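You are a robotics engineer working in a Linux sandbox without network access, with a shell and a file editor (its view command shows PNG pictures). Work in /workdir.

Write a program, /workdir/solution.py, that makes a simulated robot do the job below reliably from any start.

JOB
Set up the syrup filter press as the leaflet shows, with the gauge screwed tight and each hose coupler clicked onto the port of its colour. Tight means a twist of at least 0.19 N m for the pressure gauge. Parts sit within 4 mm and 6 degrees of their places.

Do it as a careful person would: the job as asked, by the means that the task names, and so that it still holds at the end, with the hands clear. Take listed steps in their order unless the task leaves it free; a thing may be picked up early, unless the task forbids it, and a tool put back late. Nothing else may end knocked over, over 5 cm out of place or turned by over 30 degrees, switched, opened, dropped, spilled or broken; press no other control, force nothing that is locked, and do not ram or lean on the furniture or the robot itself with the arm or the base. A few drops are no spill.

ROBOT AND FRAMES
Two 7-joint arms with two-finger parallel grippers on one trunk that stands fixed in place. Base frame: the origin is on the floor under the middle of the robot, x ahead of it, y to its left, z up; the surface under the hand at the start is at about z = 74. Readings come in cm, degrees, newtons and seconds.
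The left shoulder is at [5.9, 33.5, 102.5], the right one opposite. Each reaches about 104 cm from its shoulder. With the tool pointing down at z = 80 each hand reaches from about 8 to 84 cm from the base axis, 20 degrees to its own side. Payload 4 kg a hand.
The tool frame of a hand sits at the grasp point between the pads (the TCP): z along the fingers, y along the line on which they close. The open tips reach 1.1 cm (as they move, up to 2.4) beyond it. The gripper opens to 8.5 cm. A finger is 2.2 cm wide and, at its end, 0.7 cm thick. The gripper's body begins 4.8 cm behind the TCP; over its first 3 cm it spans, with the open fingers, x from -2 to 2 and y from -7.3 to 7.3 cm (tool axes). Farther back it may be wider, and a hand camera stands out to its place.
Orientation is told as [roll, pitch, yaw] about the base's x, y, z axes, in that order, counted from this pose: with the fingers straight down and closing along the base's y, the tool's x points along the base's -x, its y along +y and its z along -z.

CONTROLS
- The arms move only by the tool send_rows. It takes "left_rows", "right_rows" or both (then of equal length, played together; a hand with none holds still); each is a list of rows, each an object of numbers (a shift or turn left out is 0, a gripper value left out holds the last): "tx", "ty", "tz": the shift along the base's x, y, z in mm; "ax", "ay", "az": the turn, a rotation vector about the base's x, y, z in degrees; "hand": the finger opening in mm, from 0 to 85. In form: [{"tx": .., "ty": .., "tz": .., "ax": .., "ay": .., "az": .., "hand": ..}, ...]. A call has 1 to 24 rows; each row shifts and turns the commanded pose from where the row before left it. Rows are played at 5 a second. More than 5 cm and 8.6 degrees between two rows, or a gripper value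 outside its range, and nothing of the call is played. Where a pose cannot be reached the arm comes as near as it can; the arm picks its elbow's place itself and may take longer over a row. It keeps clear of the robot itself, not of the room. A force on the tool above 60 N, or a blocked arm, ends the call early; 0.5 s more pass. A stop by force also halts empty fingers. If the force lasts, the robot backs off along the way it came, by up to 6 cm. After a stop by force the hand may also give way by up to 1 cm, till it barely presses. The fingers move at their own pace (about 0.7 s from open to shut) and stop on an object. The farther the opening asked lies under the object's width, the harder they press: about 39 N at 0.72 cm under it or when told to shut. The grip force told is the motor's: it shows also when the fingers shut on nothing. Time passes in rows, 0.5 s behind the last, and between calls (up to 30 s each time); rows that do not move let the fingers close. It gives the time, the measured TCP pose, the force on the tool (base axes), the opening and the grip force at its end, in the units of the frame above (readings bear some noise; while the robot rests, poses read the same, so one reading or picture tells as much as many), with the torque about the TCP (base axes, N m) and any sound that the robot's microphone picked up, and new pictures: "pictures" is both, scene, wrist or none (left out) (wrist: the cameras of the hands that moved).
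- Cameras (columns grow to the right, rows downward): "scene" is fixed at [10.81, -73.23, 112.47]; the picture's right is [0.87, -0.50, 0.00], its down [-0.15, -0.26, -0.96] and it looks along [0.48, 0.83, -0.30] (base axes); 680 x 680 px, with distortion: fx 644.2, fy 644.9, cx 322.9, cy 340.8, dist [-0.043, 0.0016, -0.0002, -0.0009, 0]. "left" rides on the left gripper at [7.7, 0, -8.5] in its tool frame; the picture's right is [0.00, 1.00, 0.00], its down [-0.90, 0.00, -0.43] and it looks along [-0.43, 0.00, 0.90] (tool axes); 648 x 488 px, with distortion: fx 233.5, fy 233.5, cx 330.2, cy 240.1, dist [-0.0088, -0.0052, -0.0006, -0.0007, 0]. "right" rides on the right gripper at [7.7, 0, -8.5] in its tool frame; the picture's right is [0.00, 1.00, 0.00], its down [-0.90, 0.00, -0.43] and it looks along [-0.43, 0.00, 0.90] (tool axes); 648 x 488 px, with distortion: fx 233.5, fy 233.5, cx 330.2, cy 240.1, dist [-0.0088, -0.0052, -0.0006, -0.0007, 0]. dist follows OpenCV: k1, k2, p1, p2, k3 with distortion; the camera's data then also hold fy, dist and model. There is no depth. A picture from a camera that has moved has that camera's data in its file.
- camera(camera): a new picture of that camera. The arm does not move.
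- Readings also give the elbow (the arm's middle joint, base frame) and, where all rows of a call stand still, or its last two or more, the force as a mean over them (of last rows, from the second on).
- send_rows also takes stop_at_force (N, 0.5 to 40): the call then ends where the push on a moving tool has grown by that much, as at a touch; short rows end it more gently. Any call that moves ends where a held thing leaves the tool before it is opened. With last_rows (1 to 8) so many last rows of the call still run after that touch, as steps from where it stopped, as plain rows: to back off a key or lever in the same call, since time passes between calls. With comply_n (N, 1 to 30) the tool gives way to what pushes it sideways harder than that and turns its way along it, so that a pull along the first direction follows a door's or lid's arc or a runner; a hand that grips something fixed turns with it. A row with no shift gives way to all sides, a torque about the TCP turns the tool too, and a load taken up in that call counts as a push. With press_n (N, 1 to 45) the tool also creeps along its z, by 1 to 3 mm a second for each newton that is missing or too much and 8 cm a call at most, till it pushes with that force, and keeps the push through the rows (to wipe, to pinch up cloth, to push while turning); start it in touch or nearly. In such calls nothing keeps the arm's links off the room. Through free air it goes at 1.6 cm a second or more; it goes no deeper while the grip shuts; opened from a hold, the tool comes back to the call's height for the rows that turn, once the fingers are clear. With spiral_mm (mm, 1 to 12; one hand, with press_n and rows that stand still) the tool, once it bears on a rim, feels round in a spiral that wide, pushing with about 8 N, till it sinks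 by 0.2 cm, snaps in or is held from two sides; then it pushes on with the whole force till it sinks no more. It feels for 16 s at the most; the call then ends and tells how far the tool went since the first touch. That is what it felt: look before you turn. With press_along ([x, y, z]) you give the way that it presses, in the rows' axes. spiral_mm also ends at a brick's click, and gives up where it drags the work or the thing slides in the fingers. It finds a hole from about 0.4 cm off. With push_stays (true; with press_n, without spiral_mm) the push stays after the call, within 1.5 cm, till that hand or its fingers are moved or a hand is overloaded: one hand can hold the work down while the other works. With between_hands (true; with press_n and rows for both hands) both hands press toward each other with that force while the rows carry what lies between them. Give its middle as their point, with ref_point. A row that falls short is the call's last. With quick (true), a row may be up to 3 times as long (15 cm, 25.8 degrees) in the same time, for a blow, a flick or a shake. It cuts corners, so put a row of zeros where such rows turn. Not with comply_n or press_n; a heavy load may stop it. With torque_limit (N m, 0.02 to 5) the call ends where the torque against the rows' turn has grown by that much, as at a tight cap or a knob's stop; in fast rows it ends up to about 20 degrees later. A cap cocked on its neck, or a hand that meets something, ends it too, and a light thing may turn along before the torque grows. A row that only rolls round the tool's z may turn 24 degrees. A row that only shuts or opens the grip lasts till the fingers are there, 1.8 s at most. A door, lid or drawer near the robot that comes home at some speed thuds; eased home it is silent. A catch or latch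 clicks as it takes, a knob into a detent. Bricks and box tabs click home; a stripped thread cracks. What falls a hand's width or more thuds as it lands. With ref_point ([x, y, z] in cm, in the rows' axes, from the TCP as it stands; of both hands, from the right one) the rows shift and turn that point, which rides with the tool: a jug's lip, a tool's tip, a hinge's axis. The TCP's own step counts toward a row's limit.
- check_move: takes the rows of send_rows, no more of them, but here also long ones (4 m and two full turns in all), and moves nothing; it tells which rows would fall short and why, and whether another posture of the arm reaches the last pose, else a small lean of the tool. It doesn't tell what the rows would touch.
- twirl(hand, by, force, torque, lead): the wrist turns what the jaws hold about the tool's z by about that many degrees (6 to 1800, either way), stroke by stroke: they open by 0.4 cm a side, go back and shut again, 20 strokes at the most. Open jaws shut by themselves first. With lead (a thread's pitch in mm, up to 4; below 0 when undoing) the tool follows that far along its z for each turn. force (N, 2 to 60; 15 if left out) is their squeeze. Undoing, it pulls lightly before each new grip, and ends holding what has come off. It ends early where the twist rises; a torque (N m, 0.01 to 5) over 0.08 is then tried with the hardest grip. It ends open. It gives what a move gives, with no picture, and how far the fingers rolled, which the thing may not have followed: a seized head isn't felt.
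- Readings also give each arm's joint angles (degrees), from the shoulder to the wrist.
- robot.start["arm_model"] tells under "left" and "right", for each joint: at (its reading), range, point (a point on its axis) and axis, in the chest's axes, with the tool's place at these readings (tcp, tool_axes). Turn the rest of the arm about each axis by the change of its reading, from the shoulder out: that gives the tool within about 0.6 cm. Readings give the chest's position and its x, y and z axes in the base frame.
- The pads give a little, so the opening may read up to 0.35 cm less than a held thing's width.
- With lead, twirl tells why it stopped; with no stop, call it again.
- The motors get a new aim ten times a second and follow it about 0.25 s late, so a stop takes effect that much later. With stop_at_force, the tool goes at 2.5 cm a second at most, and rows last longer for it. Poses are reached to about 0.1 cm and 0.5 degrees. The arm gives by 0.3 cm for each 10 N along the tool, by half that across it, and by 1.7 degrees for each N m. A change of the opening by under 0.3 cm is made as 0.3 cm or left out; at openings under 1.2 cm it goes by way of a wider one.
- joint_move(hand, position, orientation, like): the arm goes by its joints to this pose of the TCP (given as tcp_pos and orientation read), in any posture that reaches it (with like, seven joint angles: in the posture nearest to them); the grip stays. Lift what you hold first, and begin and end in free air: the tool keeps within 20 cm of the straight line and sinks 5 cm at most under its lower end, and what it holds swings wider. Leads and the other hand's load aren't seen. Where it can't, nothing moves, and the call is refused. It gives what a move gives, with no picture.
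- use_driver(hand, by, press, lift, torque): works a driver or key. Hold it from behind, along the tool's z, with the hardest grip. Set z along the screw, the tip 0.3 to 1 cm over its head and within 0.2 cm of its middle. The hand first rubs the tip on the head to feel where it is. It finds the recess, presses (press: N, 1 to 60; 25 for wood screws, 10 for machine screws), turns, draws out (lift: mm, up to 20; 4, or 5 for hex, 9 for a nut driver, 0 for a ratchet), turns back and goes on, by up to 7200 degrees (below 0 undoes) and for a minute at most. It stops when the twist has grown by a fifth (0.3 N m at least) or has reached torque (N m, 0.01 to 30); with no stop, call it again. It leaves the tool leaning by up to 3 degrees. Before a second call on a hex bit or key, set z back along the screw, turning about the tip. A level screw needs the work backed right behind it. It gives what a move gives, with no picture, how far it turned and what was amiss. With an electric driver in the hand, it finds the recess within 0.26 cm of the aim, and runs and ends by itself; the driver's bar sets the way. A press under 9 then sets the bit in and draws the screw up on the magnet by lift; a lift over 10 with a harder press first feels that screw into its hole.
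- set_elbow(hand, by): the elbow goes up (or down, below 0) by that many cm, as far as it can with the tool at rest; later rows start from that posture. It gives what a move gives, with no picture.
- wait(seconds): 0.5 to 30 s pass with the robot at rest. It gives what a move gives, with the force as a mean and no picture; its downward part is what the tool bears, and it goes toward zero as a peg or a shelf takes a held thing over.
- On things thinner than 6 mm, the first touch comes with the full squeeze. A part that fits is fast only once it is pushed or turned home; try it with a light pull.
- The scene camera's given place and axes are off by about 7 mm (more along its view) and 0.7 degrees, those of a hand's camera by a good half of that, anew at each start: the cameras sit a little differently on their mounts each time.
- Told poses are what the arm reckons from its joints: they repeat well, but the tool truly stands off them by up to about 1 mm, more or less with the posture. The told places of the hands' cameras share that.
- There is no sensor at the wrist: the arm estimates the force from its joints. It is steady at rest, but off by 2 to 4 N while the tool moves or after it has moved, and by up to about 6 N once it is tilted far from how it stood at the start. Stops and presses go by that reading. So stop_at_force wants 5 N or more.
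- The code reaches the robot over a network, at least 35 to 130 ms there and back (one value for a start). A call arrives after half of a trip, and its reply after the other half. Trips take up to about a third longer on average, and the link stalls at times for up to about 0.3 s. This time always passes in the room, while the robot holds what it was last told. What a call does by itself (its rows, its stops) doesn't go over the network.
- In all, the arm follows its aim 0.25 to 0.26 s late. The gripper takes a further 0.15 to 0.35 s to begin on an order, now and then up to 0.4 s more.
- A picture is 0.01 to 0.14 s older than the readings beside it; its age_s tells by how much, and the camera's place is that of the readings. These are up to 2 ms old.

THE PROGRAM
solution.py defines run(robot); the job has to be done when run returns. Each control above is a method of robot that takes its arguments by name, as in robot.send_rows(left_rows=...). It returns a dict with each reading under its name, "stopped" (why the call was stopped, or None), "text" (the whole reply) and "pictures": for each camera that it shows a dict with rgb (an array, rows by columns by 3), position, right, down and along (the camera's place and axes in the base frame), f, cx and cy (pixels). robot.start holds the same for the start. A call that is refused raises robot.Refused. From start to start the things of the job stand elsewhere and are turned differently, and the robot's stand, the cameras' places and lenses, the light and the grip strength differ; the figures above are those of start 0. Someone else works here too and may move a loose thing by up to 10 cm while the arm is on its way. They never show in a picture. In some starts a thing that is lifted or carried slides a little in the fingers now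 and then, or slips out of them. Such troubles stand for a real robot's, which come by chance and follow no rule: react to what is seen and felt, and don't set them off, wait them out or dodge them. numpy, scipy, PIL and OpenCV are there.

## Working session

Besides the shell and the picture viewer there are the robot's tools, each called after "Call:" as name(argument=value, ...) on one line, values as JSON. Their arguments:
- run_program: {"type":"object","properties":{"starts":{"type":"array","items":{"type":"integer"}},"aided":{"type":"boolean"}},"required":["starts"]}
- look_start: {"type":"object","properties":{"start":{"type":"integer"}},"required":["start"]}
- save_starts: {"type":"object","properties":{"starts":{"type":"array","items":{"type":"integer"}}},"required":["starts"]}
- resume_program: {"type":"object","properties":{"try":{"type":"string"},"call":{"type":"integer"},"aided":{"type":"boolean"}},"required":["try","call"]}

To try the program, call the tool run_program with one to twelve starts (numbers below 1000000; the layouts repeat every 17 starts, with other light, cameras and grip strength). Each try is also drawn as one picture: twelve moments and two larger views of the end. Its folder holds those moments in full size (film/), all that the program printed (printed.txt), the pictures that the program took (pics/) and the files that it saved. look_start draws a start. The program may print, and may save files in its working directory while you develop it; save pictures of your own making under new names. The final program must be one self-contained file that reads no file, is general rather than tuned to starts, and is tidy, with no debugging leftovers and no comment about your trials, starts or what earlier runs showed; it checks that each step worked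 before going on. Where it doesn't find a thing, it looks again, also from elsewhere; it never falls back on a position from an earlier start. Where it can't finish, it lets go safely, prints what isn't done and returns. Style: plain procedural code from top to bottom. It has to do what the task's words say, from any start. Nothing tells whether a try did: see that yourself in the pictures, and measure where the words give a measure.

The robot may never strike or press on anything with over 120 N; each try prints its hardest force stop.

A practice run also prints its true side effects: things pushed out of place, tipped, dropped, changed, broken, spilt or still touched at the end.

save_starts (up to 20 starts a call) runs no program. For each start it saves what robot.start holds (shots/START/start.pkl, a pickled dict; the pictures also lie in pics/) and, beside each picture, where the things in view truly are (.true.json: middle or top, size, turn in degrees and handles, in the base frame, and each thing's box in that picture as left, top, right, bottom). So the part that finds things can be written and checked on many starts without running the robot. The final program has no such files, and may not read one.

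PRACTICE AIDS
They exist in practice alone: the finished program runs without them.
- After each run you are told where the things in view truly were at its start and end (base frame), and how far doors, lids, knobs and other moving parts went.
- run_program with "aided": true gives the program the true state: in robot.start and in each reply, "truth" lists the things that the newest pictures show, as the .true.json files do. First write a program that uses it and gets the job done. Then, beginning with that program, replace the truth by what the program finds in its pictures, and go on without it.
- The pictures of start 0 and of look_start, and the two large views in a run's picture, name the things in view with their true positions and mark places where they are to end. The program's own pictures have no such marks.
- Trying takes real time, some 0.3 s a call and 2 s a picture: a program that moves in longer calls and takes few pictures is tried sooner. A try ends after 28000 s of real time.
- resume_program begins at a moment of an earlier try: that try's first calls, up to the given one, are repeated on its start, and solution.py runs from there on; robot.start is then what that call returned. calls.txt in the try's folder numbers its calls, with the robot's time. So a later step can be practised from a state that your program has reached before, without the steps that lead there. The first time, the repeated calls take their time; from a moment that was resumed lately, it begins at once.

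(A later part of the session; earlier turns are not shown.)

Call:
run_program(starts=[31,32,33,34,35,36,37,38,39,40,41,42], aided=true)

```text
start 31: the program ran to its end; ended at 837 s after 374 calls; force stops 0; side effects: none; picture: runs/018_start31/film.png
truly, at the start (base frame, cm): filter press stand middle [51.0, 7.3, 87.5], turned -93.0 degrees; filter frame middle [43.1, 41.6, 80.6], turned -61.0 degrees; waffle plate middle [49.0, -19.1, 81.3], turned -93.0 degrees; filter frame middle [45.5, 37.3, 80.6], turned -61.0 degrees; waffle plate middle [48.8, -24.1, 81.3], turned -93.0 degrees; filter frame middle [47.9, 32.9, 80.6], turned -61.0 degrees; waffle plate middle [48.6, -29.1, 81.3], turned -93.0 degrees; filter frame middle [50.3, 28.5, 80.6], turned -61.0 degrees; end plate middle [40.7, 46.0, 81.3], turned -61.0 degrees; closing wedge middle [48.3, -34.1, 82.0], turned -93.0 degrees; pressure gauge middle [37.6, 11.6, 75.5], turned 47.0 degrees; hose coupler middle [50.9, -10.6, 75.1], turned -24.0 degrees; hose coupler middle [38.3, -1.8, 75.1], turned 74.0 degrees; slotted holder middle [48.7, -26.6, 76.5], turned -93.0 degrees; slotted holder middle [45.5, 37.3, 76.5], turned -61.0 degrees; press leaflet middle [73.4, 1.7, 95.3], turned -89.0 degrees
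truly, at the end (base frame, cm): filter press stand middle [51.0, 7.3, 87.5], turned -93.0 degrees; filter frame middle [50.9, 2.4, 81.8], turned -93.0 degrees; waffle plate middle [51.2, 10.4, 82.5], turned -93.0 degrees; filter frame middle [50.9, 5.6, 81.8], turned -93.0 degrees; waffle plate middle [51.1, 7.2, 82.5], turned -93.0 degrees; filter frame middle [51.1, 8.8, 81.8], turned -93.0 degrees; waffle plate middle [50.8, 4.0, 82.5], turned -93.0 degrees; filter frame middle [51.2, 12.0, 81.8], turned 87.0 degrees; end plate middle [50.7, 0.6, 82.5], turned -93.0 degrees; closing wedge middle [50.7, -1.4, 83.2], turned -93.0 degrees; pressure gauge middle [51.5, 17.6, 101.8], turned 168.0 degrees; hose coupler middle [46.3, 17.8, 87.7], turned -8.0 degrees; hose coupler middle [56.7, 17.3, 87.7], turned -84.0 degrees; slotted holder middle [45.5, 37.3, 76.5], turned -61.0 degrees; slotted holder middle [48.7, -26.6, 76.5], turned -93.0 degrees

start 32: the program ran to its end; ended at 622 s after 284 calls; force stops 0; side effects: press plate1 is still touched; picture: runs/018_start32/film.png
truly, at the start (base frame, cm): filter press stand middle [47.3, -3.9, 87.5], turned 85.0 degrees; filter frame middle [50.2, 35.6, 80.6], turned -96.0 degrees; waffle plate middle [46.8, -25.9, 81.3], turned -72.0 degrees; filter frame middle [49.7, 30.6, 80.6], turned -96.0 degrees; waffle plate middle [48.4, -30.6, 81.3], turned -72.0 degrees; filter frame middle [49.1, 25.7, 80.6], turned -96.0 degrees; waffle plate middle [50.0, -35.4, 81.3], turned -72.0 degrees; filter frame middle [48.6, 20.7, 80.6], turned -96.0 degrees; end plate middle [50.7, 40.6, 81.3], turned -96.0 degrees; closing wedge middle [51.6, -40.1, 82.0], turned -72.0 degrees; pressure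 gauge middle [31.3, 23.1, 75.5], turned 21.0 degrees; hose coupler middle [46.6, -52.7, 75.1], turned 163.0 degrees; hose coupler middle [30.7, 2.2, 75.1], turned 176.0 degrees; slotted holder middle [49.2, -33.0, 76.5], turned -72.0 degrees; press leaflet middle [67.8, -4.7, 95.3], turned -90.0 degrees; slotted holder middle [49.7, 30.6, 76.5], turned -96.0 degrees
truly, at the end (base frame, cm): filter press stand middle [47.3, -3.9, 87.5], turned 85.0 degrees; filter frame middle [50.2, 35.6, 80.6], turned -96.0 degrees; waffle plate middle [46.9, -7.0, 82.5], turned -95.0 degrees; filter frame middle [49.7, 30.6, 80.6], turned -96.0 degrees; waffle plate middle [13.0, -19.1, 80.3], turned -89.0 degrees; filter frame middle [47.2, -5.4, 81.8], turned -95.0 degrees; waffle plate middle [50.0, -35.4, 81.3], turned -72.0 degrees; filter frame middle [46.8, -8.6, 81.8], turned -95.0 degrees; end plate middle [50.7, 40.6, 81.3], turned -96.0 degrees; closing wedge middle [51.6, -40.1, 82.0], turned -72.0 degrees; pressure gauge middle [31.3, 23.1, 75.5], turned 21.0 degrees; hose coupler middle [46.6, -52.7, 75.1], turned 163.0 degrees; hose coupler middle [30.7, 2.2, 75.1], turned 176.0 degrees; slotted holder middle [49.7, 30.6, 76.5], turned -96.0 degrees; slotted holder middle [49.2, -33.0, 76.5], turned -72.0 degrees

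start 33: the program ran to its end; ended at 1743 s after 820 calls; force stops 0; side effects: none; picture: runs/018_start33/film.png
truly, at the start (base frame, cm): filter press stand middle [49.0, 45.7, 87.5], turned -87.0 degrees; filter frame middle [56.3, 85.8, 80.6], turned -106.0 degrees; waffle plate middle [48.8, 20.3, 81.3], turned -112.0 degrees; filter frame middle [54.9, 81.0, 80.6], turned -106.0 degrees; waffle plate middle [46.9, 15.6, 81.3], turned -112.0 degrees; filter frame middle [53.6, 76.2, 80.6], turned -106.0 degrees; waffle plate middle [45.1, 11.0, 81.3], turned -112.0 degrees; filter frame middle [52.2, 71.4, 80.6], turned -106.0 degrees; end plate middle [57.7, 90.6, 81.3], turned -106.0 degrees; closing wedge middle [43.2, 6.3, 82.0], turned -112.0 degrees; pressure gauge middle [35.4, 40.2, 75.5], turned 42.0 degrees; hose coupler middle [39.7, 28.6, 75.1], turned 9.0 degrees; hose coupler middle [57.7, 26.8, 75.1], turned -113.0 degrees; slotted holder middle [46.0, 13.3, 76.5], turned -112.0 degrees; press leaflet middle [70.3, 46.2, 95.3], turned -92.0 degrees
truly, at the end (base frame, cm): filter press stand middle [49.0, 45.7, 87.5], turned -87.0 degrees; filter frame middle [49.2, 40.7, 81.8], turned -87.0 degrees; waffle plate middle [48.9, 48.8, 82.5], turned -87.0 degrees; filter frame middle [49.1, 43.9, 81.8], turned -87.0 degrees; waffle plate middle [49.1, 45.6, 82.5], turned -87.0 degrees; filter frame middle [49.0, 47.2, 81.8], turned 93.0 degrees; waffle plate middle [49.1, 42.3, 82.5], turned -87.0 degrees; filter frame middle [48.7, 50.4, 81.8], turned -87.0 degrees; end plate middle [49.2, 38.9, 82.5], turned 92.0 degrees; closing wedge middle [49.4, 36.9, 83.2], turned -88.0 degrees; pressure gauge middle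 [36.0, 37.6, 75.5], turned 43.0 degrees; hose coupler middle [43.3, 55.7, 87.7], turned -106.0 degrees; hose coupler middle [53.7, 56.2, 87.7], turned 100.0 degrees; slotted holder middle [54.9, 81.0, 76.5], turned -106.0 degrees

start 34: the program ran to its end; ended at 655 s after 302 calls; force stops 0; side effects: none; picture: runs/018_start34/film.png
truly, at the start (base frame, cm): filter press stand middle [54.9, 4.0, 87.5], turned -85.0 degrees; filter frame middle [48.2, 39.8, 80.6], turned -62.0 degrees; waffle plate middle [56.5, -16.6, 81.3], turned -82.0 degrees; filter frame middle [50.6, 35.4, 80.6], turned -62.0 degrees; waffle plate middle [57.2, -21.6, 81.3], turned -82.0 degrees; filter frame middle [52.9, 30.9, 80.6], turned -62.0 degrees; waffle plate middle [57.9, -26.5, 81.3], turned -82.0 degrees; filter frame middle [55.3, 26.5, 80.6], turned -62.0 degrees; end plate middle [45.8, 44.2, 81.3], turned -62.0 degrees; closing wedge middle [58.7, -31.5, 82.0], turned -82.0 degrees; pressure gauge middle [40.0, 14.1, 75.5], turned -29.0 degrees; hose coupler middle [39.5, 0.8, 75.1], turned 104.0 degrees; hose coupler middle [45.7, -26.5, 75.1], turned -92.0 degrees; slotted holder middle [57.6, -24.0, 76.5], turned -82.0 degrees; press leaflet middle [74.6, 5.9, 95.3], turned -87.0 degrees
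truly, at the end (base frame, cm): filter press stand middle [54.9, 4.0, 87.5], turned -85.0 degrees; filter frame middle [55.4, -1.0, 81.8], turned -85.0 degrees; waffle plate middle [54.7, 7.0, 82.5], turned -85.0 degrees; filter frame middle [55.1, 2.2, 81.8], turned -85.0 degrees; waffle plate middle [55.0, 3.8, 82.5], turned -85.0 degrees; filter frame middle [54.8, 5.4, 81.8], turned -85.0 degrees; waffle plate middle [55.3, 0.6, 82.5], turned -85.0 degrees; filter frame middle [54.5, 8.6, 81.8], turned -85.0 degrees; end plate middle [55.5, -2.8, 82.5], turned -85.0 degrees; closing wedge middle [55.7, -4.8, 83.2], turned -85.0 degrees; pressure gauge middle [54.0, 14.2, 101.8], turned 16.0 degrees; hose coupler middle [48.8, 13.7, 87.7], turned 155.0 degrees; hose coupler middle [59.2, 14.7, 87.7], turned -85.0 degrees; slotted holder middle [50.6, 35.4, 76.5], turned -62.0 degrees

start 35: the program ran to its end; ended at 754 s after 327 calls; force stops 0; side effects: none; picture: runs/018_start35/film.png
truly, at the start (base frame, cm): filter press stand middle [48.1, 4.2, 87.5], turned -80.0 degrees; filter frame middle [57.5, 42.3, 80.6], turned -115.0 degrees; waffle plate middle [54.3, -18.3, 81.3], turned -86.0 degrees; filter frame middle [55.4, 37.8, 80.6], turned -115.0 degrees; waffle plate middle [54.6, -23.3, 81.3], turned -86.0 degrees; filter frame middle [53.3, 33.3, 80.6], turned -115.0 degrees; waffle plate middle [54.9, -28.3, 81.3], turned -86.0 degrees; filter frame middle [51.1, 28.8, 80.6], turned -115.0 degrees; end plate middle [59.7, 46.8, 81.3], turned -115.0 degrees; closing wedge middle [55.3, -33.3, 82.0], turned -86.0 degrees; pressure gauge middle [39.2, 36.7, 75.5], turned -151.0 degrees; hose coupler middle [41.4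, -17.0, 75.1], turned -180.0 degrees; hose coupler middle [38.0, -21.6, 75.1], turned 16.0 degrees; press leaflet middle [73.1, 4.5, 95.3], turned -88.0 degrees; slotted holder middle [54.8, -25.8, 76.5], turned -86.0 degrees; slotted holder middle [55.4, 37.8, 76.5], turned -115.0 degrees
truly, at the end (base frame, cm): filter press stand middle [48.1, 4.2, 87.5], turned -80.0 degrees; filter frame middle [49.1, -0.7, 81.8], turned -80.0 degrees; waffle plate middle [47.6, 7.2, 82.5], turned -80.0 degrees; filter frame middle [48.5, 2.5, 81.8], turned -80.0 degrees; waffle plate middle [48.2, 4.0, 82.5], turned -80.0 degrees; filter frame middle [47.9, 5.6, 81.8], turned -80.0 degrees; waffle plate middle [48.7, 0.9, 82.5], turned -80.0 degrees; filter frame middle [47.3, 8.8, 81.8], turned -80.0 degrees; end plate middle [49.4, -2.5, 82.5], turned 100.0 degrees; closing wedge middle [49.7, -4.5, 83.2], turned -80.0 degrees; pressure gauge middle [46.2, 14.3, 101.8], turned -97.0 degrees; hose coupler middle [41.1, 13.4, 87.7], turned -123.0 degrees; hose coupler middle [51.4, 15.2, 87.7], turned 131.0 degrees; slotted holder middle [54.8, -25.8, 76.5], turned -86.0 degrees

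start 36: the program ran to its end; ended at 687 s after 299 calls; force stops 0; side effects: none; picture: runs/018_start36/film.png
truly, at the start (base frame, cm): filter press stand middle [51.3, 1.8, 87.5], turned -90.0 degrees; filter frame middle [48.9, 39.7, 80.6], turned -103.0 degrees; waffle plate middle [50.6, -21.3, 81.3], turned -119.0 degrees; filter frame middle [47.8, 34.9, 80.6], turned -103.0 degrees; waffle plate middle [48.2, -25.7, 81.3], turned -119.0 degrees; filter frame middle [46.6, 30.0, 80.6], turned -103.0 degrees; waffle plate middle [45.8, -30.0, 81.3], turned -119.0 degrees; filter frame middle [45.5, 25.1, 80.6], turned -103.0 degrees; end plate middle [50.0, 44.6, 81.3], turned -103.0 degrees; closing wedge middle [43.4, -34.4, 82.0], turned -119.0 degrees; pressure gauge middle [38.4, 14.4, 75.5], turned -153.0 degrees; hose coupler middle [40.5, -45.2, 75.1], turned -74.0 degrees; hose coupler middle [34.1, -22.0, 75.1], turned -26.0 degrees; press leaflet middle [72.0, -4.3, 95.3], turned -97.0 degrees; slotted holder middle [47.0, -27.8, 76.5], turned -119.0 degrees; slotted holder middle [47.8, 34.9, 76.5], turned -103.0 degrees
truly, at the end (base frame, cm): filter press stand middle [51.3, 1.8, 87.5], turned -90.0 degrees; filter frame middle [51.4, -3.2, 81.8], turned -89.0 degrees; waffle plate middle [51.4, 4.9, 82.5], turned -90.0 degrees; filter frame middle [51.4, 0.1, 81.8], turned -89.0 degrees; waffle plate middle [51.4, 1.7, 82.5], turned -89.0 degrees; filter frame middle [51.3, 3.2, 81.8], turned -89.0 degrees; waffle plate middle [51.4, -1.6, 82.5], turned -89.0 degrees; filter frame middle [51.4, 6.5, 81.8], turned -90.0 degrees; end plate middle [51.4, -5.0, 82.5], turned -89.0 degrees; closing wedge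 middle [51.3, -7.0, 83.2], turned -89.0 degrees; pressure gauge middle [51.2, 12.1, 101.8], turned -49.0 degrees; hose coupler middle [46.0, 12.0, 87.7], turned 146.0 degrees; hose coupler middle [56.4, 12.1, 87.7], turned 83.0 degrees; slotted holder middle [47.8, 34.8, 76.5], turned -103.0 degrees; slotted holder middle [47.0, -27.8, 76.5], turned -119.0 degrees

start 37: the program ran to its end; ended at 818 s after 362 calls; force stops 0; side effects: none; picture: runs/018_start37/film.png
truly, at the start (base frame, cm): filter press stand middle [48.2, 3.0, 87.5], turned -94.0 degrees; filter frame middle [64.1, 38.1, 80.6], turned -120.0 degrees; waffle plate middle [54.7, -25.9, 81.3], turned -120.0 degrees; filter frame middle [61.6, 33.7, 80.6], turned -120.0 degrees; waffle plate middle [52.2, -30.2, 81.3], turned -120.0 degrees; filter frame middle [59.1, 29.4, 80.6], turned -120.0 degrees; waffle plate middle [49.7, -34.5, 81.3], turned -120.0 degrees; filter frame middle [56.6, 25.0, 80.6], turned -120.0 degrees; end plate middle [66.5, 42.4, 81.3], turned -120.0 degrees; closing wedge middle [47.1, -38.8, 82.0], turned -120.0 degrees; pressure gauge middle [35.8, -13.6, 75.5], turned -35.0 degrees; hose coupler middle [43.9, -15.5, 75.1], turned 47.0 degrees; hose coupler middle [37.0, -27.0, 75.1], turned 64.0 degrees; press leaflet middle [74.0, -0.9, 95.3], turned -97.0 degrees; slotted holder middle [50.9, -32.3, 76.5], turned -120.0 degrees; slotted holder middle [61.6, 33.7, 76.5], turned -120.0 degrees
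truly, at the end (base frame, cm): filter press stand middle [48.2, 3.0, 87.5], turned -94.0 degrees; filter frame middle [47.8, -2.0, 81.8], turned -94.0 degrees; waffle plate middle [48.5, 6.0, 82.5], turned -94.0 degrees; filter frame middle [48.0, 1.2, 81.8], turned -94.0 degrees; waffle plate middle [48.3, 2.8, 82.5], turned -94.0 degrees; filter frame middle [48.3, 4.4, 81.8], turned -94.0 degrees; waffle plate middle [47.9, -0.4, 82.5], turned -94.0 degrees; filter frame middle [48.5, 7.6, 81.8], turned -94.0 degrees; end plate middle [47.7, -3.8, 82.5], turned -94.0 degrees; closing wedge middle [47.5, -5.8, 83.2], turned -95.0 degrees; pressure gauge middle [48.9, 13.2, 101.8], turned -12.0 degrees; hose coupler middle [43.8, 13.6, 87.7], turned -140.0 degrees; hose coupler middle [54.1, 12.8, 87.7], turned 80.0 degrees

start 38: the program ran to its end; ended at 757 s after 358 calls; force stops 0; side effects: none; picture: runs/018_start38/film.png
truly, at the start (base frame, cm): filter press stand middle [67.6, 4.9, 87.5], turned 112.0 degrees; filter frame middle [76.4, 42.8, 80.6], turned -95.0 degrees; waffle plate middle [72.7, -20.7, 81.3], turned -95.0 degrees; filter frame middle [76.0, 37.9, 80.6], turned -95.0 degrees; waffle plate middle [72.3, -25.7, 81.3], turned -95.0 degrees; filter frame middle [75.6, 32.9, 80.6], turned -95.0 degrees; waffle plate middle [71.8, -30.7, 81.3], turned -95.0 degrees; filter frame middle [75.2, 27.9, 80.6], turned -95.0 degrees; end plate middle [76.8, 47.8, 81.3], turned -95.0 degrees; closing wedge middle [71.4, -35.7, 82.0], turned -95.0 degrees; pressure gauge middle [63.2, 36.6, 75.5], turned -105.0 degrees; hose coupler middle [56.4, -36.9, 75.1], turned -94.0 degrees; hose coupler middle [57.8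, -21.8, 75.1], turned 133.0 degrees
truly, at the end (base frame, cm): filter press stand middle [67.6, 4.9, 87.5], turned 112.0 degrees; filter frame middle [65.7, 9.4, 81.8], turned 112.0 degrees; waffle plate middle [68.8, 2.1, 82.5], turned -68.0 degrees; filter frame middle [66.9, 6.5, 81.8], turned 112.0 degrees; waffle plate middle [67.5, 5.0, 82.5], turned -68.0 degrees; filter frame middle [68.0, 3.5, 81.8], turned -68.0 degrees; waffle plate middle [66.3, 8.0, 82.5], turned -68.0 degrees; filter frame middle [69.4, 0.6, 81.8], turned -68.0 degrees; end plate middle [65.0, 11.2, 82.5], turned 113.0 degrees; closing wedge middle [64.2, 13.1, 83.2], turned -67.0 degrees; pressure gauge middle [71.5, -4.6, 101.8], turned -163.0 degrees; hose coupler middle [66.7, -6.6, 87.7], turned -83.0 degrees

start 39: the program ran to its end; ended at 789 s after 344 calls; force stops 0; side effects: none; picture: runs/018_start39/film.png
truly, at the start (base frame, cm): filter press stand middle [44.5, -6.6, 87.5], turned -93.0 degrees; filter frame middle [53.1, 29.4, 80.6], turned -114.0 degrees; waffle plate middle [49.6, -35.0, 81.3], turned -119.0 degrees; filter frame middle [51.0, 24.8, 80.6], turned -114.0 degrees; waffle plate middle [47.1, -39.3, 81.3], turned -119.0 degrees; filter frame middle [49.0, 20.2, 80.6], turned -114.0 degrees; waffle plate middle [44.7, -43.7, 81.3], turned -119.0 degrees; filter frame middle [47.0, 15.6, 80.6], turned -114.0 degrees; end plate middle [55.1, 33.9, 81.3], turned -114.0 degrees; closing wedge middle [42.3, -48.1, 82.0], turned -119.0 degrees; pressure gauge middle [31.6, -4.0, 75.5], turned 140.0 degrees; hose coupler middle [28.6, -19.8, 75.1], turned 180.0 degrees; hose coupler middle [51.6, -23.0, 75.1], turned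 175.0 degrees; press leaflet middle [65.1, -8.7, 95.3], turned -93.0 degrees; slotted holder middle [45.9, -41.5, 76.5], turned -119.0 degrees; slotted holder middle [51.0, 24.8, 76.5], turned -114.0 degrees
truly, at the end (base frame, cm): filter press stand middle [44.5, -6.6, 87.5], turned -93.0 degrees; filter frame middle [44.2, -11.5, 81.8], turned -93.0 degrees; waffle plate middle [44.7, -3.5, 82.5], turned -93.0 degrees; filter frame middle [44.4, -8.3, 81.8], turned -93.0 degrees; waffle plate middle [44.6, -6.7, 82.5], turned -93.0 degrees; filter frame middle [44.6, -5.1, 81.8], turned -93.0 degrees; waffle plate middle [44.4, -10.0, 82.5], turned -93.0 degrees; filter frame middle [44.8, -1.9, 81.8], turned -93.0 degrees; end plate middle [44.1, -13.3, 82.5], turned -93.0 degrees; closing wedge middle [44.0, -15.3, 83.2], turned -93.0 degrees; pressure gauge middle [45.1, 3.7, 101.8], turned -153.0 degrees; hose coupler middle [39.9, 4.0, 87.7], turned 65.0 degrees; hose coupler middle [50.2, 3.4, 87.7], turned -87.0 degrees; slotted holder middle [45.9, -41.5, 76.5], turned -119.0 degrees; slotted holder middle [51.0, 24.8, 76.5], turned -114.0 degrees

start 40: the program ran to its end; ended at 838 s after 373 calls; force stops 0; side effects: none; picture: runs/018_start40/film.png
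truly, at the start (base frame, cm): filter press stand middle [46.8, 4.5, 87.5], turned -88.0 degrees; filter frame middle [50.7, 40.4, 80.6], turned -120.0 degrees; waffle plate middle [51.0, -24.5, 81.3], turned -69.0 degrees; filter frame middle [48.2, 36.1, 80.6], turned -120.0 degrees; waffle plate middle [52.8, -29.2, 81.3], turned -69.0 degrees; filter frame middle [45.7, 31.8, 80.6], turned -120.0 degrees; waffle plate middle [54.5, -33.8, 81.3], turned -69.0 degrees; filter frame middle [43.1, 27.5, 80.6], turned -120.0 degrees; end plate middle [53.3, 44.7, 81.3], turned -120.0 degrees; closing wedge middle [56.3, -38.5, 82.0], turned -69.0 degrees; pressure gauge middle [37.5, -13.5, 75.5], turned 112.0 degrees; hose coupler middle [56.0, -15.5, 75.1], turned 97.0 degrees; hose coupler middle [39.8, -20.6, 75.1], turned 102.0 degrees; press leaflet middle [69.2, 2.0, 95.3], turned -93.0 degrees; slotted holder middle [53.6, -31.5, 76.5], turned -69.0 degrees; slotted holder middle [48.2, 36.1, 76.5], turned -120.0 degrees
truly, at the end (base frame, cm): filter press stand middle [46.8, 4.6, 87.5], turned -88.0 degrees; filter frame middle [47.0, -0.4, 81.8], turned 92.0 degrees; waffle plate middle [46.7, 7.6, 82.5], turned -88.0 degrees; filter frame middle [46.9, 2.8, 81.8], turned -88.0 degrees; waffle plate middle [46.8, 4.4, 82.5], turned -88.0 degrees; filter frame middle [46.7, 6.0, 81.8], turned -88.0 degrees; waffle plate middle [47.0, 1.2, 82.5], turned -88.0 degrees; filter frame middle [46.6, 9.2, 81.8], turned -88.0 degrees; end plate middle [47.1, -2.2, 82.5], turned 92.0 degrees; closing wedge middle [47.2, -4.3, 83.2], turned -88.0 degrees; pressure gauge middle [46.4, 14.8, 101.8], turned -152.0 degrees; hose coupler middle [41.2, 14.6,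 87.7], turned 119.0 degrees; hose coupler middle [51.6, 15.0, 87.7], turned 76.0 degrees; slotted holder middle [48.2, 36.1, 76.5], turned -120.0 degrees

start 41: the program ran to its end; ended at 1339 s after 601 calls; force stops 0; side effects: none; picture: runs/018_start41/film.png
truly, at the start (base frame, cm): filter press stand middle [69.5, 6.5, 87.5], turned -90.0 degrees; filter frame middle [66.4, 40.5, 80.6], turned -86.0 degrees; waffle plate middle [64.8, -20.7, 81.3], turned -94.0 degrees; filter frame middle [66.8, 35.5, 80.6], turned -86.0 degrees; waffle plate middle [64.5, -25.7, 81.3], turned -94.0 degrees; filter frame middle [67.1, 30.5, 80.6], turned -86.0 degrees; waffle plate middle [64.1, -30.7, 81.3], turned -94.0 degrees; filter frame middle [67.5, 25.5, 80.6], turned -86.0 degrees; end plate middle [66.0, 45.5, 81.3], turned -86.0 degrees; closing wedge middle [63.8, -35.7, 82.0], turned -94.0 degrees; pressure gauge middle [54.8, 9.9, 75.5], turned -178.0 degrees; hose coupler middle [56.2, -2.0, 75.1], turned -48.0 degrees; hose coupler middle [57.6, -10.6, 75.1], turned 24.0 degrees; slotted holder middle [64.3, -28.2, 76.5], turned -94.0 degrees; slotted holder middle [66.8, 35.5, 76.5], turned -86.0 degrees
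truly, at the end (base frame, cm): filter press stand middle [69.5, 6.5, 87.5], turned -90.0 degrees; filter frame middle [69.4, 1.6, 81.8], turned -90.0 degrees; waffle plate middle [69.6, 9.6, 82.5], turned -90.0 degrees; filter frame middle [69.5, 4.8, 81.8], turned -90.0 degrees; waffle plate middle [69.6, 6.4, 82.5], turned -90.0 degrees; filter frame middle [69.5, 8.0, 81.8], turned -90.0 degrees; waffle plate middle [69.6, 3.2, 82.5], turned -90.0 degrees; filter frame middle [69.4, 11.2, 81.8], turned -90.0 degrees; end plate middle [69.5, -0.3, 82.5], turned -90.0 degrees; closing wedge middle [69.6, -2.4, 83.2], turned -90.0 degrees; pressure gauge middle [69.5, 16.8, 101.8], turned -45.0 degrees; hose coupler middle [64.3, 16.8, 87.7], turned 164.0 degrees; hose coupler middle [74.7, 16.8, 87.7], turned 95.0 degrees

start 42: the program ran to its end; ended at 1501 s after 734 calls; force stops 0; side effects: none; picture: runs/018_start42/film.png
truly, at the start (base frame, cm): filter press stand middle [44.0, 12.9, 87.5], turned 90.0 degrees; filter frame middle [47.0, 47.0, 80.6], turned -91.0 degrees; waffle plate middle [45.6, -15.6, 81.3], turned -69.0 degrees; filter frame middle [46.9, 42.0, 80.6], turned -91.0 degrees; waffle plate middle [47.4, -20.2, 81.3], turned -69.0 degrees; filter frame middle [46.8, 37.0, 80.6], turned -91.0 degrees; waffle plate middle [49.2, -24.9, 81.3], turned -69.0 degrees; filter frame middle [46.7, 32.0, 80.6], turned -91.0 degrees; end plate middle [47.1, 52.0, 81.3], turned -91.0 degrees; closing wedge middle [50.9, -29.6, 82.0], turned -69.0 degrees; pressure gauge middle [32.5, 41.5, 75.5], turned 99.0 degrees; hose coupler middle [32.0, -13.6, 75.1], turned 18.0 degrees; hose coupler middle [30.2, 1.2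, 75.1], turned 55.0 degrees; press leaflet middle [66.3, 11.5, 95.3], turned -90.0 degrees; slotted holder middle [48.3, -22.6, 76.5], turned -69.0 degrees; slotted holder middle [46.9, 42.0, 76.5], turned -91.0 degrees
truly, at the end (base frame, cm): filter press stand middle [44.0, 12.9, 87.5], turned 90.0 degrees; filter frame middle [44.1, 17.8, 81.8], turned -90.0 degrees; waffle plate middle [44.0, 9.8, 82.5], turned -90.0 degrees; filter frame middle [44.1, 14.6, 81.8], turned -90.0 degrees; waffle plate middle [44.0, 13.0, 82.5], turned -90.0 degrees; filter frame middle [44.1, 11.4, 81.8], turned -90.0 degrees; waffle plate middle [44.1, 16.2, 82.5], turned -90.0 degrees; filter frame middle [44.1, 8.2, 81.8], turned -90.0 degrees; end plate middle [44.1, 19.6, 82.5], turned -90.0 degrees; closing wedge middle [44.2, 21.7, 83.2], turned -90.0 degrees; pressure gauge middle [43.9, 2.6, 101.8], turned 146.0 degrees; hose coupler middle [49.1, 2.6, 87.7], turned -61.0 degrees; hose coupler middle [38.7, 2.7, 87.7], turned -135.0 degrees; slotted holder middle [48.3, -22.6, 76.5], turned -69.0 degrees; slotted holder middle [46.9, 42.0, 76.5], turned -91.0 degrees
```

```bash
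cd /workdir && python dist.py '018_*' | cut -c1-170 | head -150; grep -c MOVED runs/018*/printed.txt; grep -h "^cpu" runs/018*/printed.txt
```

```text
== 018_start31
   102 held moved [-0.06  0.04  0.62] [-0.25 -0.65  0.24]
   157 held moved [ 0.16 -0.04  0.19] [0.1  0.69 0.09]
   194 hose coupler moved [ 7.6 -5.8  0. ] turn -99.0 since #187 t=426.3
   204 AGAIN red coupler
   226 hose coupler moved [-20.2  14.6   0. ] turn 197.0 since #212 t=507.2
   226 hose coupler moved [24.9 39.1  0. ] turn -73.0 since #219 t=507.2
   229 AGAIN red coupler
   236 stopped in row 6 (left hand): the held thing left the tool; the comman
   239 hose coupler moved [0.4 0.3 0. ] turn 116.0 since #233 t=530.8
   242 AGAIN red coupler
   289 AGAIN green coupler
== 018_start32
   80 heard thud
   80 stopped in row 16 (right hand): the held thing left the tool; the comm
   108 AGAIN waffle
   124 AGAIN waffle
   140 AGAIN waffle
   155 AGAIN waffle
   171 AGAIN waffle
   187 AGAIN waffle
   202 AGAIN waffle
   218 AGAIN waffle
   234 AGAIN waffle
   249 AGAIN waffle
   265 AGAIN waffle
   281 AGAIN waffle
   281 Not done: waffle
== 018_start33
   182 hose coupler moved [ 6.8 -0.6  0. ] turn -98.0 since #175 t=409.9
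   185 AGAIN red coupler
   201 hose coupler moved [-11.4  -1.6   0. ] turn -23.0 since #188 t=451.2
   204 AGAIN red coupler
   261 AGAIN green coupler
   311 held moved [ 0.07  0.05 -0.12] [-0.34  3.15  0.33]
   339 AGAIN gauge
   386 AGAIN gauge
   432 AGAIN gauge
   443 AGAIN gauge
   489 AGAIN gauge
   535 AGAIN gauge
   581 AGAIN gauge
   627 AGAIN gauge
   674 AGAIN gauge
   721 AGAIN gauge
   768 AGAIN gauge
   816 AGAIN gauge
   816 Not done: gauge
== 018_start34
   64 held moved [ 0.01 -0.01  0.84] [-0.03  0.07  0.01]
== 018_start35
   202 stopped in row 8 (left hand): it sank and bears again, or is held from
   228 hose coupler moved [-1.3 -7.6  0. ] turn -120.0 since #221 t=503.9
   238 AGAIN green coupler
== 018_start36
   100 held moved [-0.02  0.05  0.56] [-0.21 -0.25 -0.12]
   137 held moved [-0.03 -0.03  0.55] [ 0.01 -0.26 -0.12]
== 018_start37
   23 stopped in row 6 (left hand): the held thing left the tool; the comman
   38 AGAIN frame
   64 stopped in row 7 (right hand): the held thing left the tool; the comma
   79 AGAIN waffle
   89 held moved [0.16 0.09 0.38] [-0.16  0.55 -0.13]
   126 held moved [0.08 0.   0.56] [-0.03  0.26  0.15]
   145 held moved [ 0.8  -0.04  0.39] [-0.21  3.67 -0.26]
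   200 held moved [0.35 0.05 0.03] [-0.03  2.01  0.01]
== 018_start38
   69 AGAIN frame
   113 AGAIN waffle
   192 held moved [ 0.14  0.02 -0.26] [ 0.43  1.55 -0.01]
   198 AGAIN end plate
== 018_start39
   82 held moved [0.05 0.15 0.95] [-0.28  0.26 -0.07]
   156 held moved [0.04 0.06 0.37] [-0.17 -0.86 -0.2 ]
   232 stopped in row 3 (right hand): the held thing left the tool; the comma
   239 AGAIN green coupler
   255 hose coupler moved [ 5.  -8.2  0. ] turn -180.0 since #193 t=585.2
   258 AGAIN green coupler
== 018_start40
   60 stopped in row 5 (left hand): the held thing left the tool; the comman
   75 AGAIN frame
   86 held moved [ 0.29  0.17 -0.05] [-0.24  1.44 -0.16]
   103 stopped in row 8 (right hand): the held thing left the tool; the comma
   118 AGAIN waffle
   183 held moved [ 0.06 -0.03  0.28] [-0.08 -0.2   0.11]
   200 held moved [ 0.47 -0.09  0.42] [ 0.27  2.55 -0.11]
   251 hose coupler moved [ 9.  51.4  0. ] turn -67.0 since #237 t=556.7
   254 AGAIN red coupler
== 018_start41
   71 AGAIN frame
   118 AGAIN frame
   165 AGAIN frame
   188 stopped in row 5 (left hand): the held thing left the tool; the comman
   203 AGAIN end plate
   282 hose coupler moved [-2.1  0.4  0. ] turn -204.0 since #269 t=590.1
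   285 AGAIN green coupler
   397 AGAIN gauge
   416 AGAIN gauge
   492 AGAIN gauge
   597 Not done: gauge
== 018_start42
   63 held moved [0.01 0.02 0.56] [-0.08 -0.26  0.03]
   177 AGAIN wedge
   362 AGAIN gauge
   389 AGAIN gauge
   433 AGAIN gauge
   460 AGAIN gauge
   509 AGAIN gauge
   544 AGAIN gauge
   563 AGAIN gauge
   614 AGAIN gauge
   640 AGAIN gauge
   679 AGAIN gauge
   700 AGAIN gauge
   730 AGAIN gauge
   730 Not done: gauge
runs/018_start31/printed.txt:0
runs/018_start32/printed.txt:0
runs/018_start33/printed.txt:6
runs/018_start34/printed.txt:0
runs/018_start35/printed.txt:1
runs/018_start36/printed.txt:0
runs/018_start37/printed.txt:0
runs/018_start38/printed.txt:1
runs/018_start39/printed.txt:2
runs/018_start40/printed.txt:0
runs/018_start41/printed.txt:0
runs/018_start42/printed.txt:0
cpu 62 wall 947
cpu 213 wall 863
cpu 98 wall 1945
cpu 29 wall 734
cpu 34 wall 835
cpu 28 wall 753
cpu 55 wall 894
cpu 41 wall 854
cpu 58 wall 906
cpu 66 wall 900
cpu 208 wall 1411
cpu 314 wall 1650
```

```bash
cd /workdir && ./seg 018_start32 72 126 200
```

```text
 #72 166.7 l [32.03, 39.93, 110.08] [0.0, -0.1, -59.8] F [1.6, 0.6, 0.3] w 4.0
 #74 171.7 r [48.11, -29.83, 91.73] [-0.1, 0.0, -71.3] F [-1.1, 0.0, 1.0] w 4.29
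 #75 camera right
track waffle [ 48.45 -30.59 81.3 0. 0. -71.37] edge 0.77 col 0.9 err [0.05 0.01 0. ] true yaw -72.0 tilt 0
 #76 174.7 r {'saf': 10} [48.21, -29.85, 86.81] [-0.1, 0.0, -71.3] F [0.0, 0.5, 0.2] w 4.29
 #77 176.5 r [48.2, -29.85, 86.83] [0.0, 0.0, -71.3] F [-0.5, 0.5, 0.4] w 2.99
 #78 178.5 r [48.24, -29.89, 92.84] [-0.1, 0.0, -71.3] F [0.3, -0.1, -1.2] w 2.99
 #80 182.8 r [38.32, -16.08, 108.01] [0.2, 0.0, -82.8] F [0.2, -0.1, 0.2] w 0.0 heard: thud stopped in row 16: the held thing left the tool
 #82 185.7 r [38.5, -17.65, 103.96] [-0.3, -0.1, -90.0] F [-1.0, -1.0, 1.2] w 8.53
 #83 camera right
share stand 0.55
share frame holder nan
share waffle holder 0.71
 #85 191.0 r [34.51, -23.62, 104.01] [0.0, -0.2, 150.0] F [0.8, -0.2, 0.2] w 8.53
 #86 camera right
share stand 0.57
share frame holder 0.72
share waffle holder 0.69
 #88 194.9 r [31.6, 0.53, 103.27] [15.2, 0.1, -149.9] F [0.3, 0.0, 0.7] w 8.53
 #89 camera right
share stand 0.57
share frame holder 0.69
share waffle holder 0.7
guess waffle [ 4.69 -31.63 80.67 -77.83 -42.33 -6.56] edge 0.26 col 0.66 err [ -8.31 -12.53 0.37] true yaw -89.0 tilt 148
 #91 203.0 r [10.62, -21.55, 94.19] [26.5, -37.5, -159.4] F [-0.1, -0.6, 0.9] w 8.53
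 #92 camera right
 #93 check ["right hand would fall short: row 8, 9, 10, 11 (row 8: the arm would meet the robot's body; short by 0.6 cm and 6.0 degrees; no clear posture reaches the last pose from here)"]
 #94 check ["right hand would fall short: row 10, 11, 12, 13 (row 10: the arm would meet the robot's body; short by 0.6 cm and 6.0 degrees; no clear posture reaches the last pose from here)"]
 #95 check ["right hand would fall short: row 5, 6, 7, 8, 9, 10, 11 (row 5: the arm would meet the robot's body; short by 0.3 cm and 3.0 degrees; no clear posture reaches the last pose from here)"]
 #96 check ["right hand would fall short: row 8, 9, 10, 11, 12, 13, 14 (row 8: the arm would meet the robot's body; short by 0.9 cm and 6.0 degrees; no clear posture reaches the last pose from here)"]
 #98 207.2 r [17.04, -31.64, 94.01] [26.6, -37.9, 140.9] F [0.1, -0.1, 0.5] w 8.53
 #99 camera right
located waffle [ 5.36 -31.64 80.43 -90.98 -23.92 168.87] edge 0.12 col 0.69 err [ -7.64 -12.54 0.13] true yaw -89.0 tilt 148
 #101 216.9 r [54.47, -23.63, 104.17] [0.1, 0.1, 150.0] F [0.8, -0.6, 0.3] w 8.53
 #102 camera right
share stand 0.6
share frame holder 0.69
share waffle holder 0.64
guess waffle [ 4.19 -31.85 80.73 -82.69 -37.53 -11.57] edge 0.22 col 0.59 err [ -8.81 -12.75 0.43] true yaw -89.0 tilt 148
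 mounts [-0.02 0.28 0.37 0.05 0.44 -0.08] [ 0.29 0.08 0.53 -0.02 0.15 0.09]
 #104 227.1 r [14.49, -26.03, 94.13] [26.5, -37.7, 170.9] F [-1.2, 0.2, 0.6] w 8.53
 #105 camera right
 #107 231.6 r [10.95, -22.33, 94.11] [-26.4, -38.1, -80.8] F [0.1, -0.5, 1.3] w 8.53
 #108 camera right
located waffle [ 12.92 -19.11 80.4 -2.74 147.91 91.42] edge 0.59 col 0.62 err [-0.08 -0.01 0.1 ] true yaw -89.0 tilt 148
AGAIN waffle
 #110 245.5 r [14.47, -17.12, 103.43] [-12.9, -7.1, -89.1] F [0.3, -0.4, 0.8] w 8.53
 #111 camera right
share stand nan
share frame holder nan
share waffle holder 0.62
 #113 248.9 r [34.75, -24.79, 103.93] [-0.2, 0.0, -120.0] F [0.3, -0.4, -0.3] w 8.53
 #114 camera right
share stand 0.5
share frame holder nan
share waffle holder 0.69
 #116 252.6 r [35.24, -4.69, 104.02] [-0.1, -0.3, -90.1] F [-0.7, 0.0, -0.8] w 8.53
 #117 camera right
share stand 0.57
share frame holder nan
share waffle holder 0.7
guess waffle [ 12.85 -19.13 80.46 -3.89 147.25 92.21] edge 0.75 col 0.99 err [-0.15 -0.03 0.16] true yaw -89.0 tilt 148
 #119 260.3 r [16.58, -18.09, 98.59] [-13.1, -7.4, -89.3] F [0.3, -0.7, 0.7] w 8.53
 #120 camera right
 #122 263.8 r [16.61, -18.06, 98.66] [-1.3, -14.2, -158.3] F [0.1, -0.5, 0.3] w 8.53
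 #123 267.0 r [16.57, -18.05, 98.67] [12.9, -7.2, 119.4] F [-0.4, 0.4, -0.2] w 8.53
 #124 camera right
located waffle [ 12.93 -19.12 80.38 -2.49 147.86 91.19] edge 0.68 col 0.7 err [-0.07 -0.02 0.08] true yaw -89.0 tilt 148
AGAIN waffle
 #126 280.4 r [13.67, -15.9, 103.4] [13.0, -7.3, 149.1] F [-1.3, 0.5, -0.1] w 8.53
```

View /workdir/runs/018_start32/film.png

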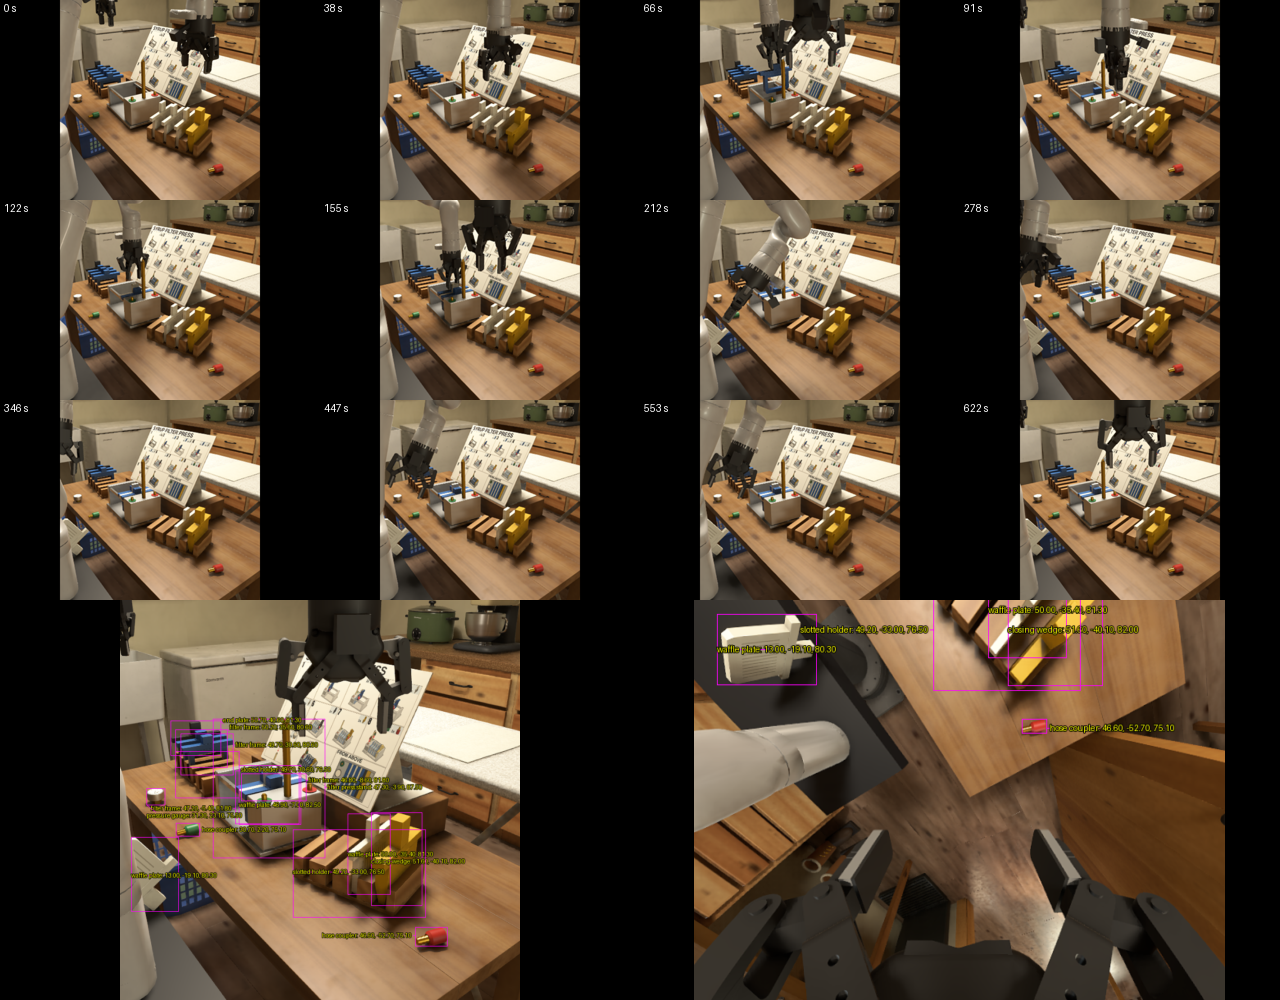

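```bash
cd /workdir && ./seg 018_start33 292 350 210
```

```text
 #292 654.6 l [33.63, 43.82, 85.26] [13.3, 7.4, 151.1] F [-0.4, 0.4, 1.5] w 8.48
 #293 camera left
track gauge [35.3 40.27 75.54 0. 0. 1.5 ] edge 0.69 col 1.0 err [-0.1 0.07 0.04] true yaw 42.0 tilt 0
PLAN gauge l4.2/-40:0.9
 #295 661.8 l [34.27, 44.02, 80.64] [0.1, -40.1, -73.9] F [0.9, 1.0, 0.8] w 5.4
 #296 camera left
track gauge [35.69 39.25 75.54 0. -0. -1.5 ] edge 0.6 col 1.0 err [ 0.29 -0.95 0.04] true yaw 42.0 tilt 0
 #297 665.4 l {'saf': 10} [35.52, 39.84, 76.89] [0.0, -39.7, -76.5] F [0.7, 1.5, 0.6] w 5.4
 #298 667.1 l [35.53, 39.86, 76.92] [0.0, -39.7, -76.5] F [0.7, 1.5, 0.5] w 4.12
 #299 669.1 l [35.55, 39.95, 82.86] [0.1, -39.7, -76.6] F [0.6, 0.3, -0.6] w 4.12
 #301 674.6 l [47.97, 56.58, 105.97] [-0.2, -39.3, -42.6] F [-0.5, 0.5, -0.8] w 4.12
 #302 camera left
held scores 9.0 3.5
held moved [ 0.03 0.06 -0.04] [ 0.08 1.34 -0.06]
held gauge [ 48.46 56.22 104.6 0.99 1.45 32.27] edge 0.15 col 1.0 err [ 0.66 -0.58 -0.1 ] true yaw 76.0 tilt 0
share stand 0.28
MOVED stand 0.67 [ 0.2 -0.4 0. ] [ 0. -0. 0.4]
stand stand [ 48.96 45.44 87.5 -0. 0. -87.54] edge 0.72 col 0.71 err [-0.04 -0.26 -0. ] true yaw -87.0 tilt 0
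 #303 679.4 l [47.9, 55.54, 105.88] [0.3, -40.7, 17.1] F [0.4, 0.5, -0.1] w 4.12
 #304 683.7 l {'saf': 6} [47.87, 55.55, 103.77] [0.4, -41.3, 17.1] F [0.0, 0.3, 0.7] w 4.12 stopped in row 19: force
 #305 687.3 l {'press_n': 6} [48.47, 56.58, 103.84] [0.5, -40.8, -90.7] F [-0.8, 1.6, 4.6] w 4.12
 #306 688.2 l [48.55, 56.49, 103.88] [0.5, -40.9, -90.6] F [0.6, 0.3, -0.1] w 4.12
 #307 691.0 l {'saf': 7} [48.57, 56.47, 104.74] [0.5, -40.9, -90.6] F [0.6, 0.5, -1.0] w 4.12
 #308 692.2 l [48.55, 56.47, 105.95] [0.5, -40.9, -90.7] F [0.1, 1.4, -1.0] w 4.12
 #310 695.1 l [48.09, 56.21, 106.0] [0.3, -40.6, -42.6] F [0.7, -0.3, -0.8] w 4.12
 #311 camera left
held scores 53.1 23.3
held moved [ 0.07 0.05 -0.12] [-0.34 3.15 0.33]
held gauge [ 48.6 55.9 104.68 2.86 2.24 32.58] edge 0.41 col 1.0 err [ 0.7 -0.6 -0.02] true yaw 76.0 tilt 1
share stand 0.61
stand stand [ 48.99 45.45 87.5 -0. 0. -87.6 ] edge 0.71 col 0.71 err [-0.01 -0.25 -0. ] true yaw -87.0 tilt 0
 #312 698.5 l [47.96, 55.52, 105.87] [-0.5, -44.2, 11.8] F [1.3, -0.4, -0.5] w 4.12
 #313 702.6 l {'saf': 6} [47.89, 55.52, 103.76] [-0.5, -44.2, 11.8] F [0.0, 0.3, 0.3] w 4.12 stopped in row 17: force
 #314 705.8 l {'press_n': 6} [48.39, 56.54, 103.81] [-0.5, -44.2, -84.3] F [-1.7, 0.6, 2.7] w 4.12
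 #315 706.7 l [48.41, 56.54, 103.92] [-0.6, -44.3, -84.2] F [-0.9, 0.1, -1.1] w 4.12
 #316 709.5 l {'saf': 7} [48.38, 56.49, 104.8] [-0.6, -44.3, -84.2] F [-0.5, 1.4, -0.7] w 4.12
 #317 710.7 l [48.4, 56.49, 105.77] [-0.6, -44.2, -84.2] F [0.4, 1.4, -1.0] w 4.12
 #319 713.6 l [47.99, 56.18, 106.04] [-0.7, -44.2, -42.0] F [0.4, 1.6, 0.4] w 4.12
 #320 camera left
held scores 62.4 24.2
held moved [ 0.07 -0. -0.04] [ 0.06 1.36 -0.07]
held gauge [ 48.51 55.83 104.74 0.74 1.15 32.5 ] edge 0.45 col 1.0 err [ 0.61 -0.57 0.04] true yaw 76.0 tilt 5
share stand 0.61
stand stand [ 48.97 45.44 87.5 -0. 0. -87.6 ] edge 0.72 col 0.71 err [-0.03 -0.26 -0. ] true yaw -87.0 tilt 0
 #321 717.0 l [47.93, 55.44, 105.84] [-0.7, -45.5, 11.9] F [0.9, 1.0, 0.0] w 4.12
 #322 721.1 l {'saf': 6} [47.85, 55.51, 103.77] [-0.7, -45.5, 11.9] F [-0.2, 0.5, 0.3] w 4.12 stopped in row 18: force
 #323 724.3 l {'press_n': 6} [48.31, 56.61, 103.82] [0.0, -45.3, -84.3] F [-1.5, 3.4, 4.5] w 4.12
 #324 725.3 l [48.4, 56.53, 103.88] [-0.6, -45.6, -84.0] F [0.1, 0.6, -1.3] w 4.12
 #325 728.1 l {'saf': 7} [48.36, 56.51, 104.66] [-0.6, -45.6, -84.0] F [-1.3, 1.5, -1.6] w 4.12
 #326 729.2 l [48.39, 56.48, 105.89] [-0.5, -45.6, -84.0] F [0.2, 1.2, -0.8] w 4.12
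 #328 734.8 l [35.45, 39.82, 81.87] [-0.3, -45.5, -76.3] F [0.1, 1.2, -0.1] w 4.12
 #329 camera left
held scores 50.2 5.2
held moved [0.05 0. 0.02] [-0.03 0.55 0.02]
held gauge [35.7 39.21 80.54 0.6 0.04 -1.52] edge 0.38 col 0.93 err [ 0.3 -0.79 0.04] true yaw 42.0 tilt 6
share stand 0.38
stand stand [ 49.1 45.46 87.5 -0. 0. -87.49] edge 0.28 col 0.71 err [ 0.1 -0.24 -0. ] true yaw -87.0 tilt 0
 #330 738.5 l {'saf': 6} [35.38, 39.94, 78.63] [-0.5, -46.2, -76.1] F [-0.6, 1.6, 0.5] w 4.12
 #331 740.8 l {'saf': 6} [35.45, 39.91, 77.07] [-0.5, -46.1, -76.1] F [-0.1, 2.2, 1.4] w 4.12 stopped in row 9: force
 #332 742.4 l [35.45, 39.9, 77.07] [-0.5, -46.1, -76.1] F [0.2, 1.6, 0.9] w 5.08
 #333 744.2 l [34.56, 43.43, 80.54] [-0.4, -46.1, -76.1] F [0.5, 0.9, -1.1] w 5.08
 #335 748.7 l [34.95, 38.89, 103.92] [0.2, 0.1, -150.2] F [0.8, 1.5, -0.1] w 8.48
 #336 camera left
share stand 0.37
share frame holder nan
share waffle holder 0.59
found gauge [35.2 39.79 75.53 -0. 0. 6. ] edge 0.86 col 1.0 err [-0.2 -0.11 0.03] true yaw 42.0 tilt 0
 #338 752.2 l [35.74, 37.44, 85.88] [-12.9, -7.5, -149.0] F [0.8, -0.1, 1.6] w 8.48
 #339 camera left
track gauge [35.17 39.83 75.54 -0. 0. 6. ] edge 0.77 col 1.0 err [-0.23 -0.07 0.04] true yaw 42.0 tilt 0
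AGAIN gauge
PLAN gauge l4.2/-30:0.9
 #341 758.6 l [34.9, 42.72, 81.31] [-0.4, -29.9, -84.1] F [0.2, -0.1, 1.4] w 5.4
 #342 camera left
track gauge [35.47 39.23 75.53 0. 0. 9. ] edge 0.62 col 1.0 err [ 0.07 -0.67 0.03] true yaw 42.0 tilt 0
 #343 761.9 l {'saf': 10} [35.41, 39.63, 76.98] [-0.1, -30.1, -80.8] F [1.5, 0.4, 1.4] w 5.4
 #344 763.7 l [35.42, 39.66, 77.0] [-0.1, -30.1, -80.8] F [1.3, 0.5, 1.3] w 4.16
 #345 765.7 l [35.39, 39.62, 83.0] [-0.1, -30.1, -80.8] F [0.6, 1.9, -0.6] w 4.16
 #347 771.2 l [48.29, 56.11, 106.01] [0.1, -29.9, -42.4] F [-0.3, 0.4, 0.5] w 4.16
 #348 camera left
held scores 69.8 11.8
held moved [-0.05 -0. -0.07] [ 0.04 0.78 -0.02]
held gauge [ 48.62 55.79 104.63 0.75 0.63 47.5 ] edge 0.51 col 1.0 err [ 0.52 -0.51 0.03] true yaw 80.0 tilt 0
share stand 0.58
stand stand [ 48.97 45.43 87.5 -0. 0. -87.56] edge 0.73 col 0.71 err [-0.03 -0.27 -0. ] true yaw -87.0 tilt 0
 #349 774.6 l [48.04, 55.64, 105.98] [-0.3, -31.1, 11.7] F [0.9, 0.7, -0.7] w 4.16
 #350 778.7 l {'saf': 6} [47.99, 55.75, 103.9] [-0.3, -31.0, 11.7] F [0.4, 0.1, 1.6] w 4.16 stopped in row 17: force
```

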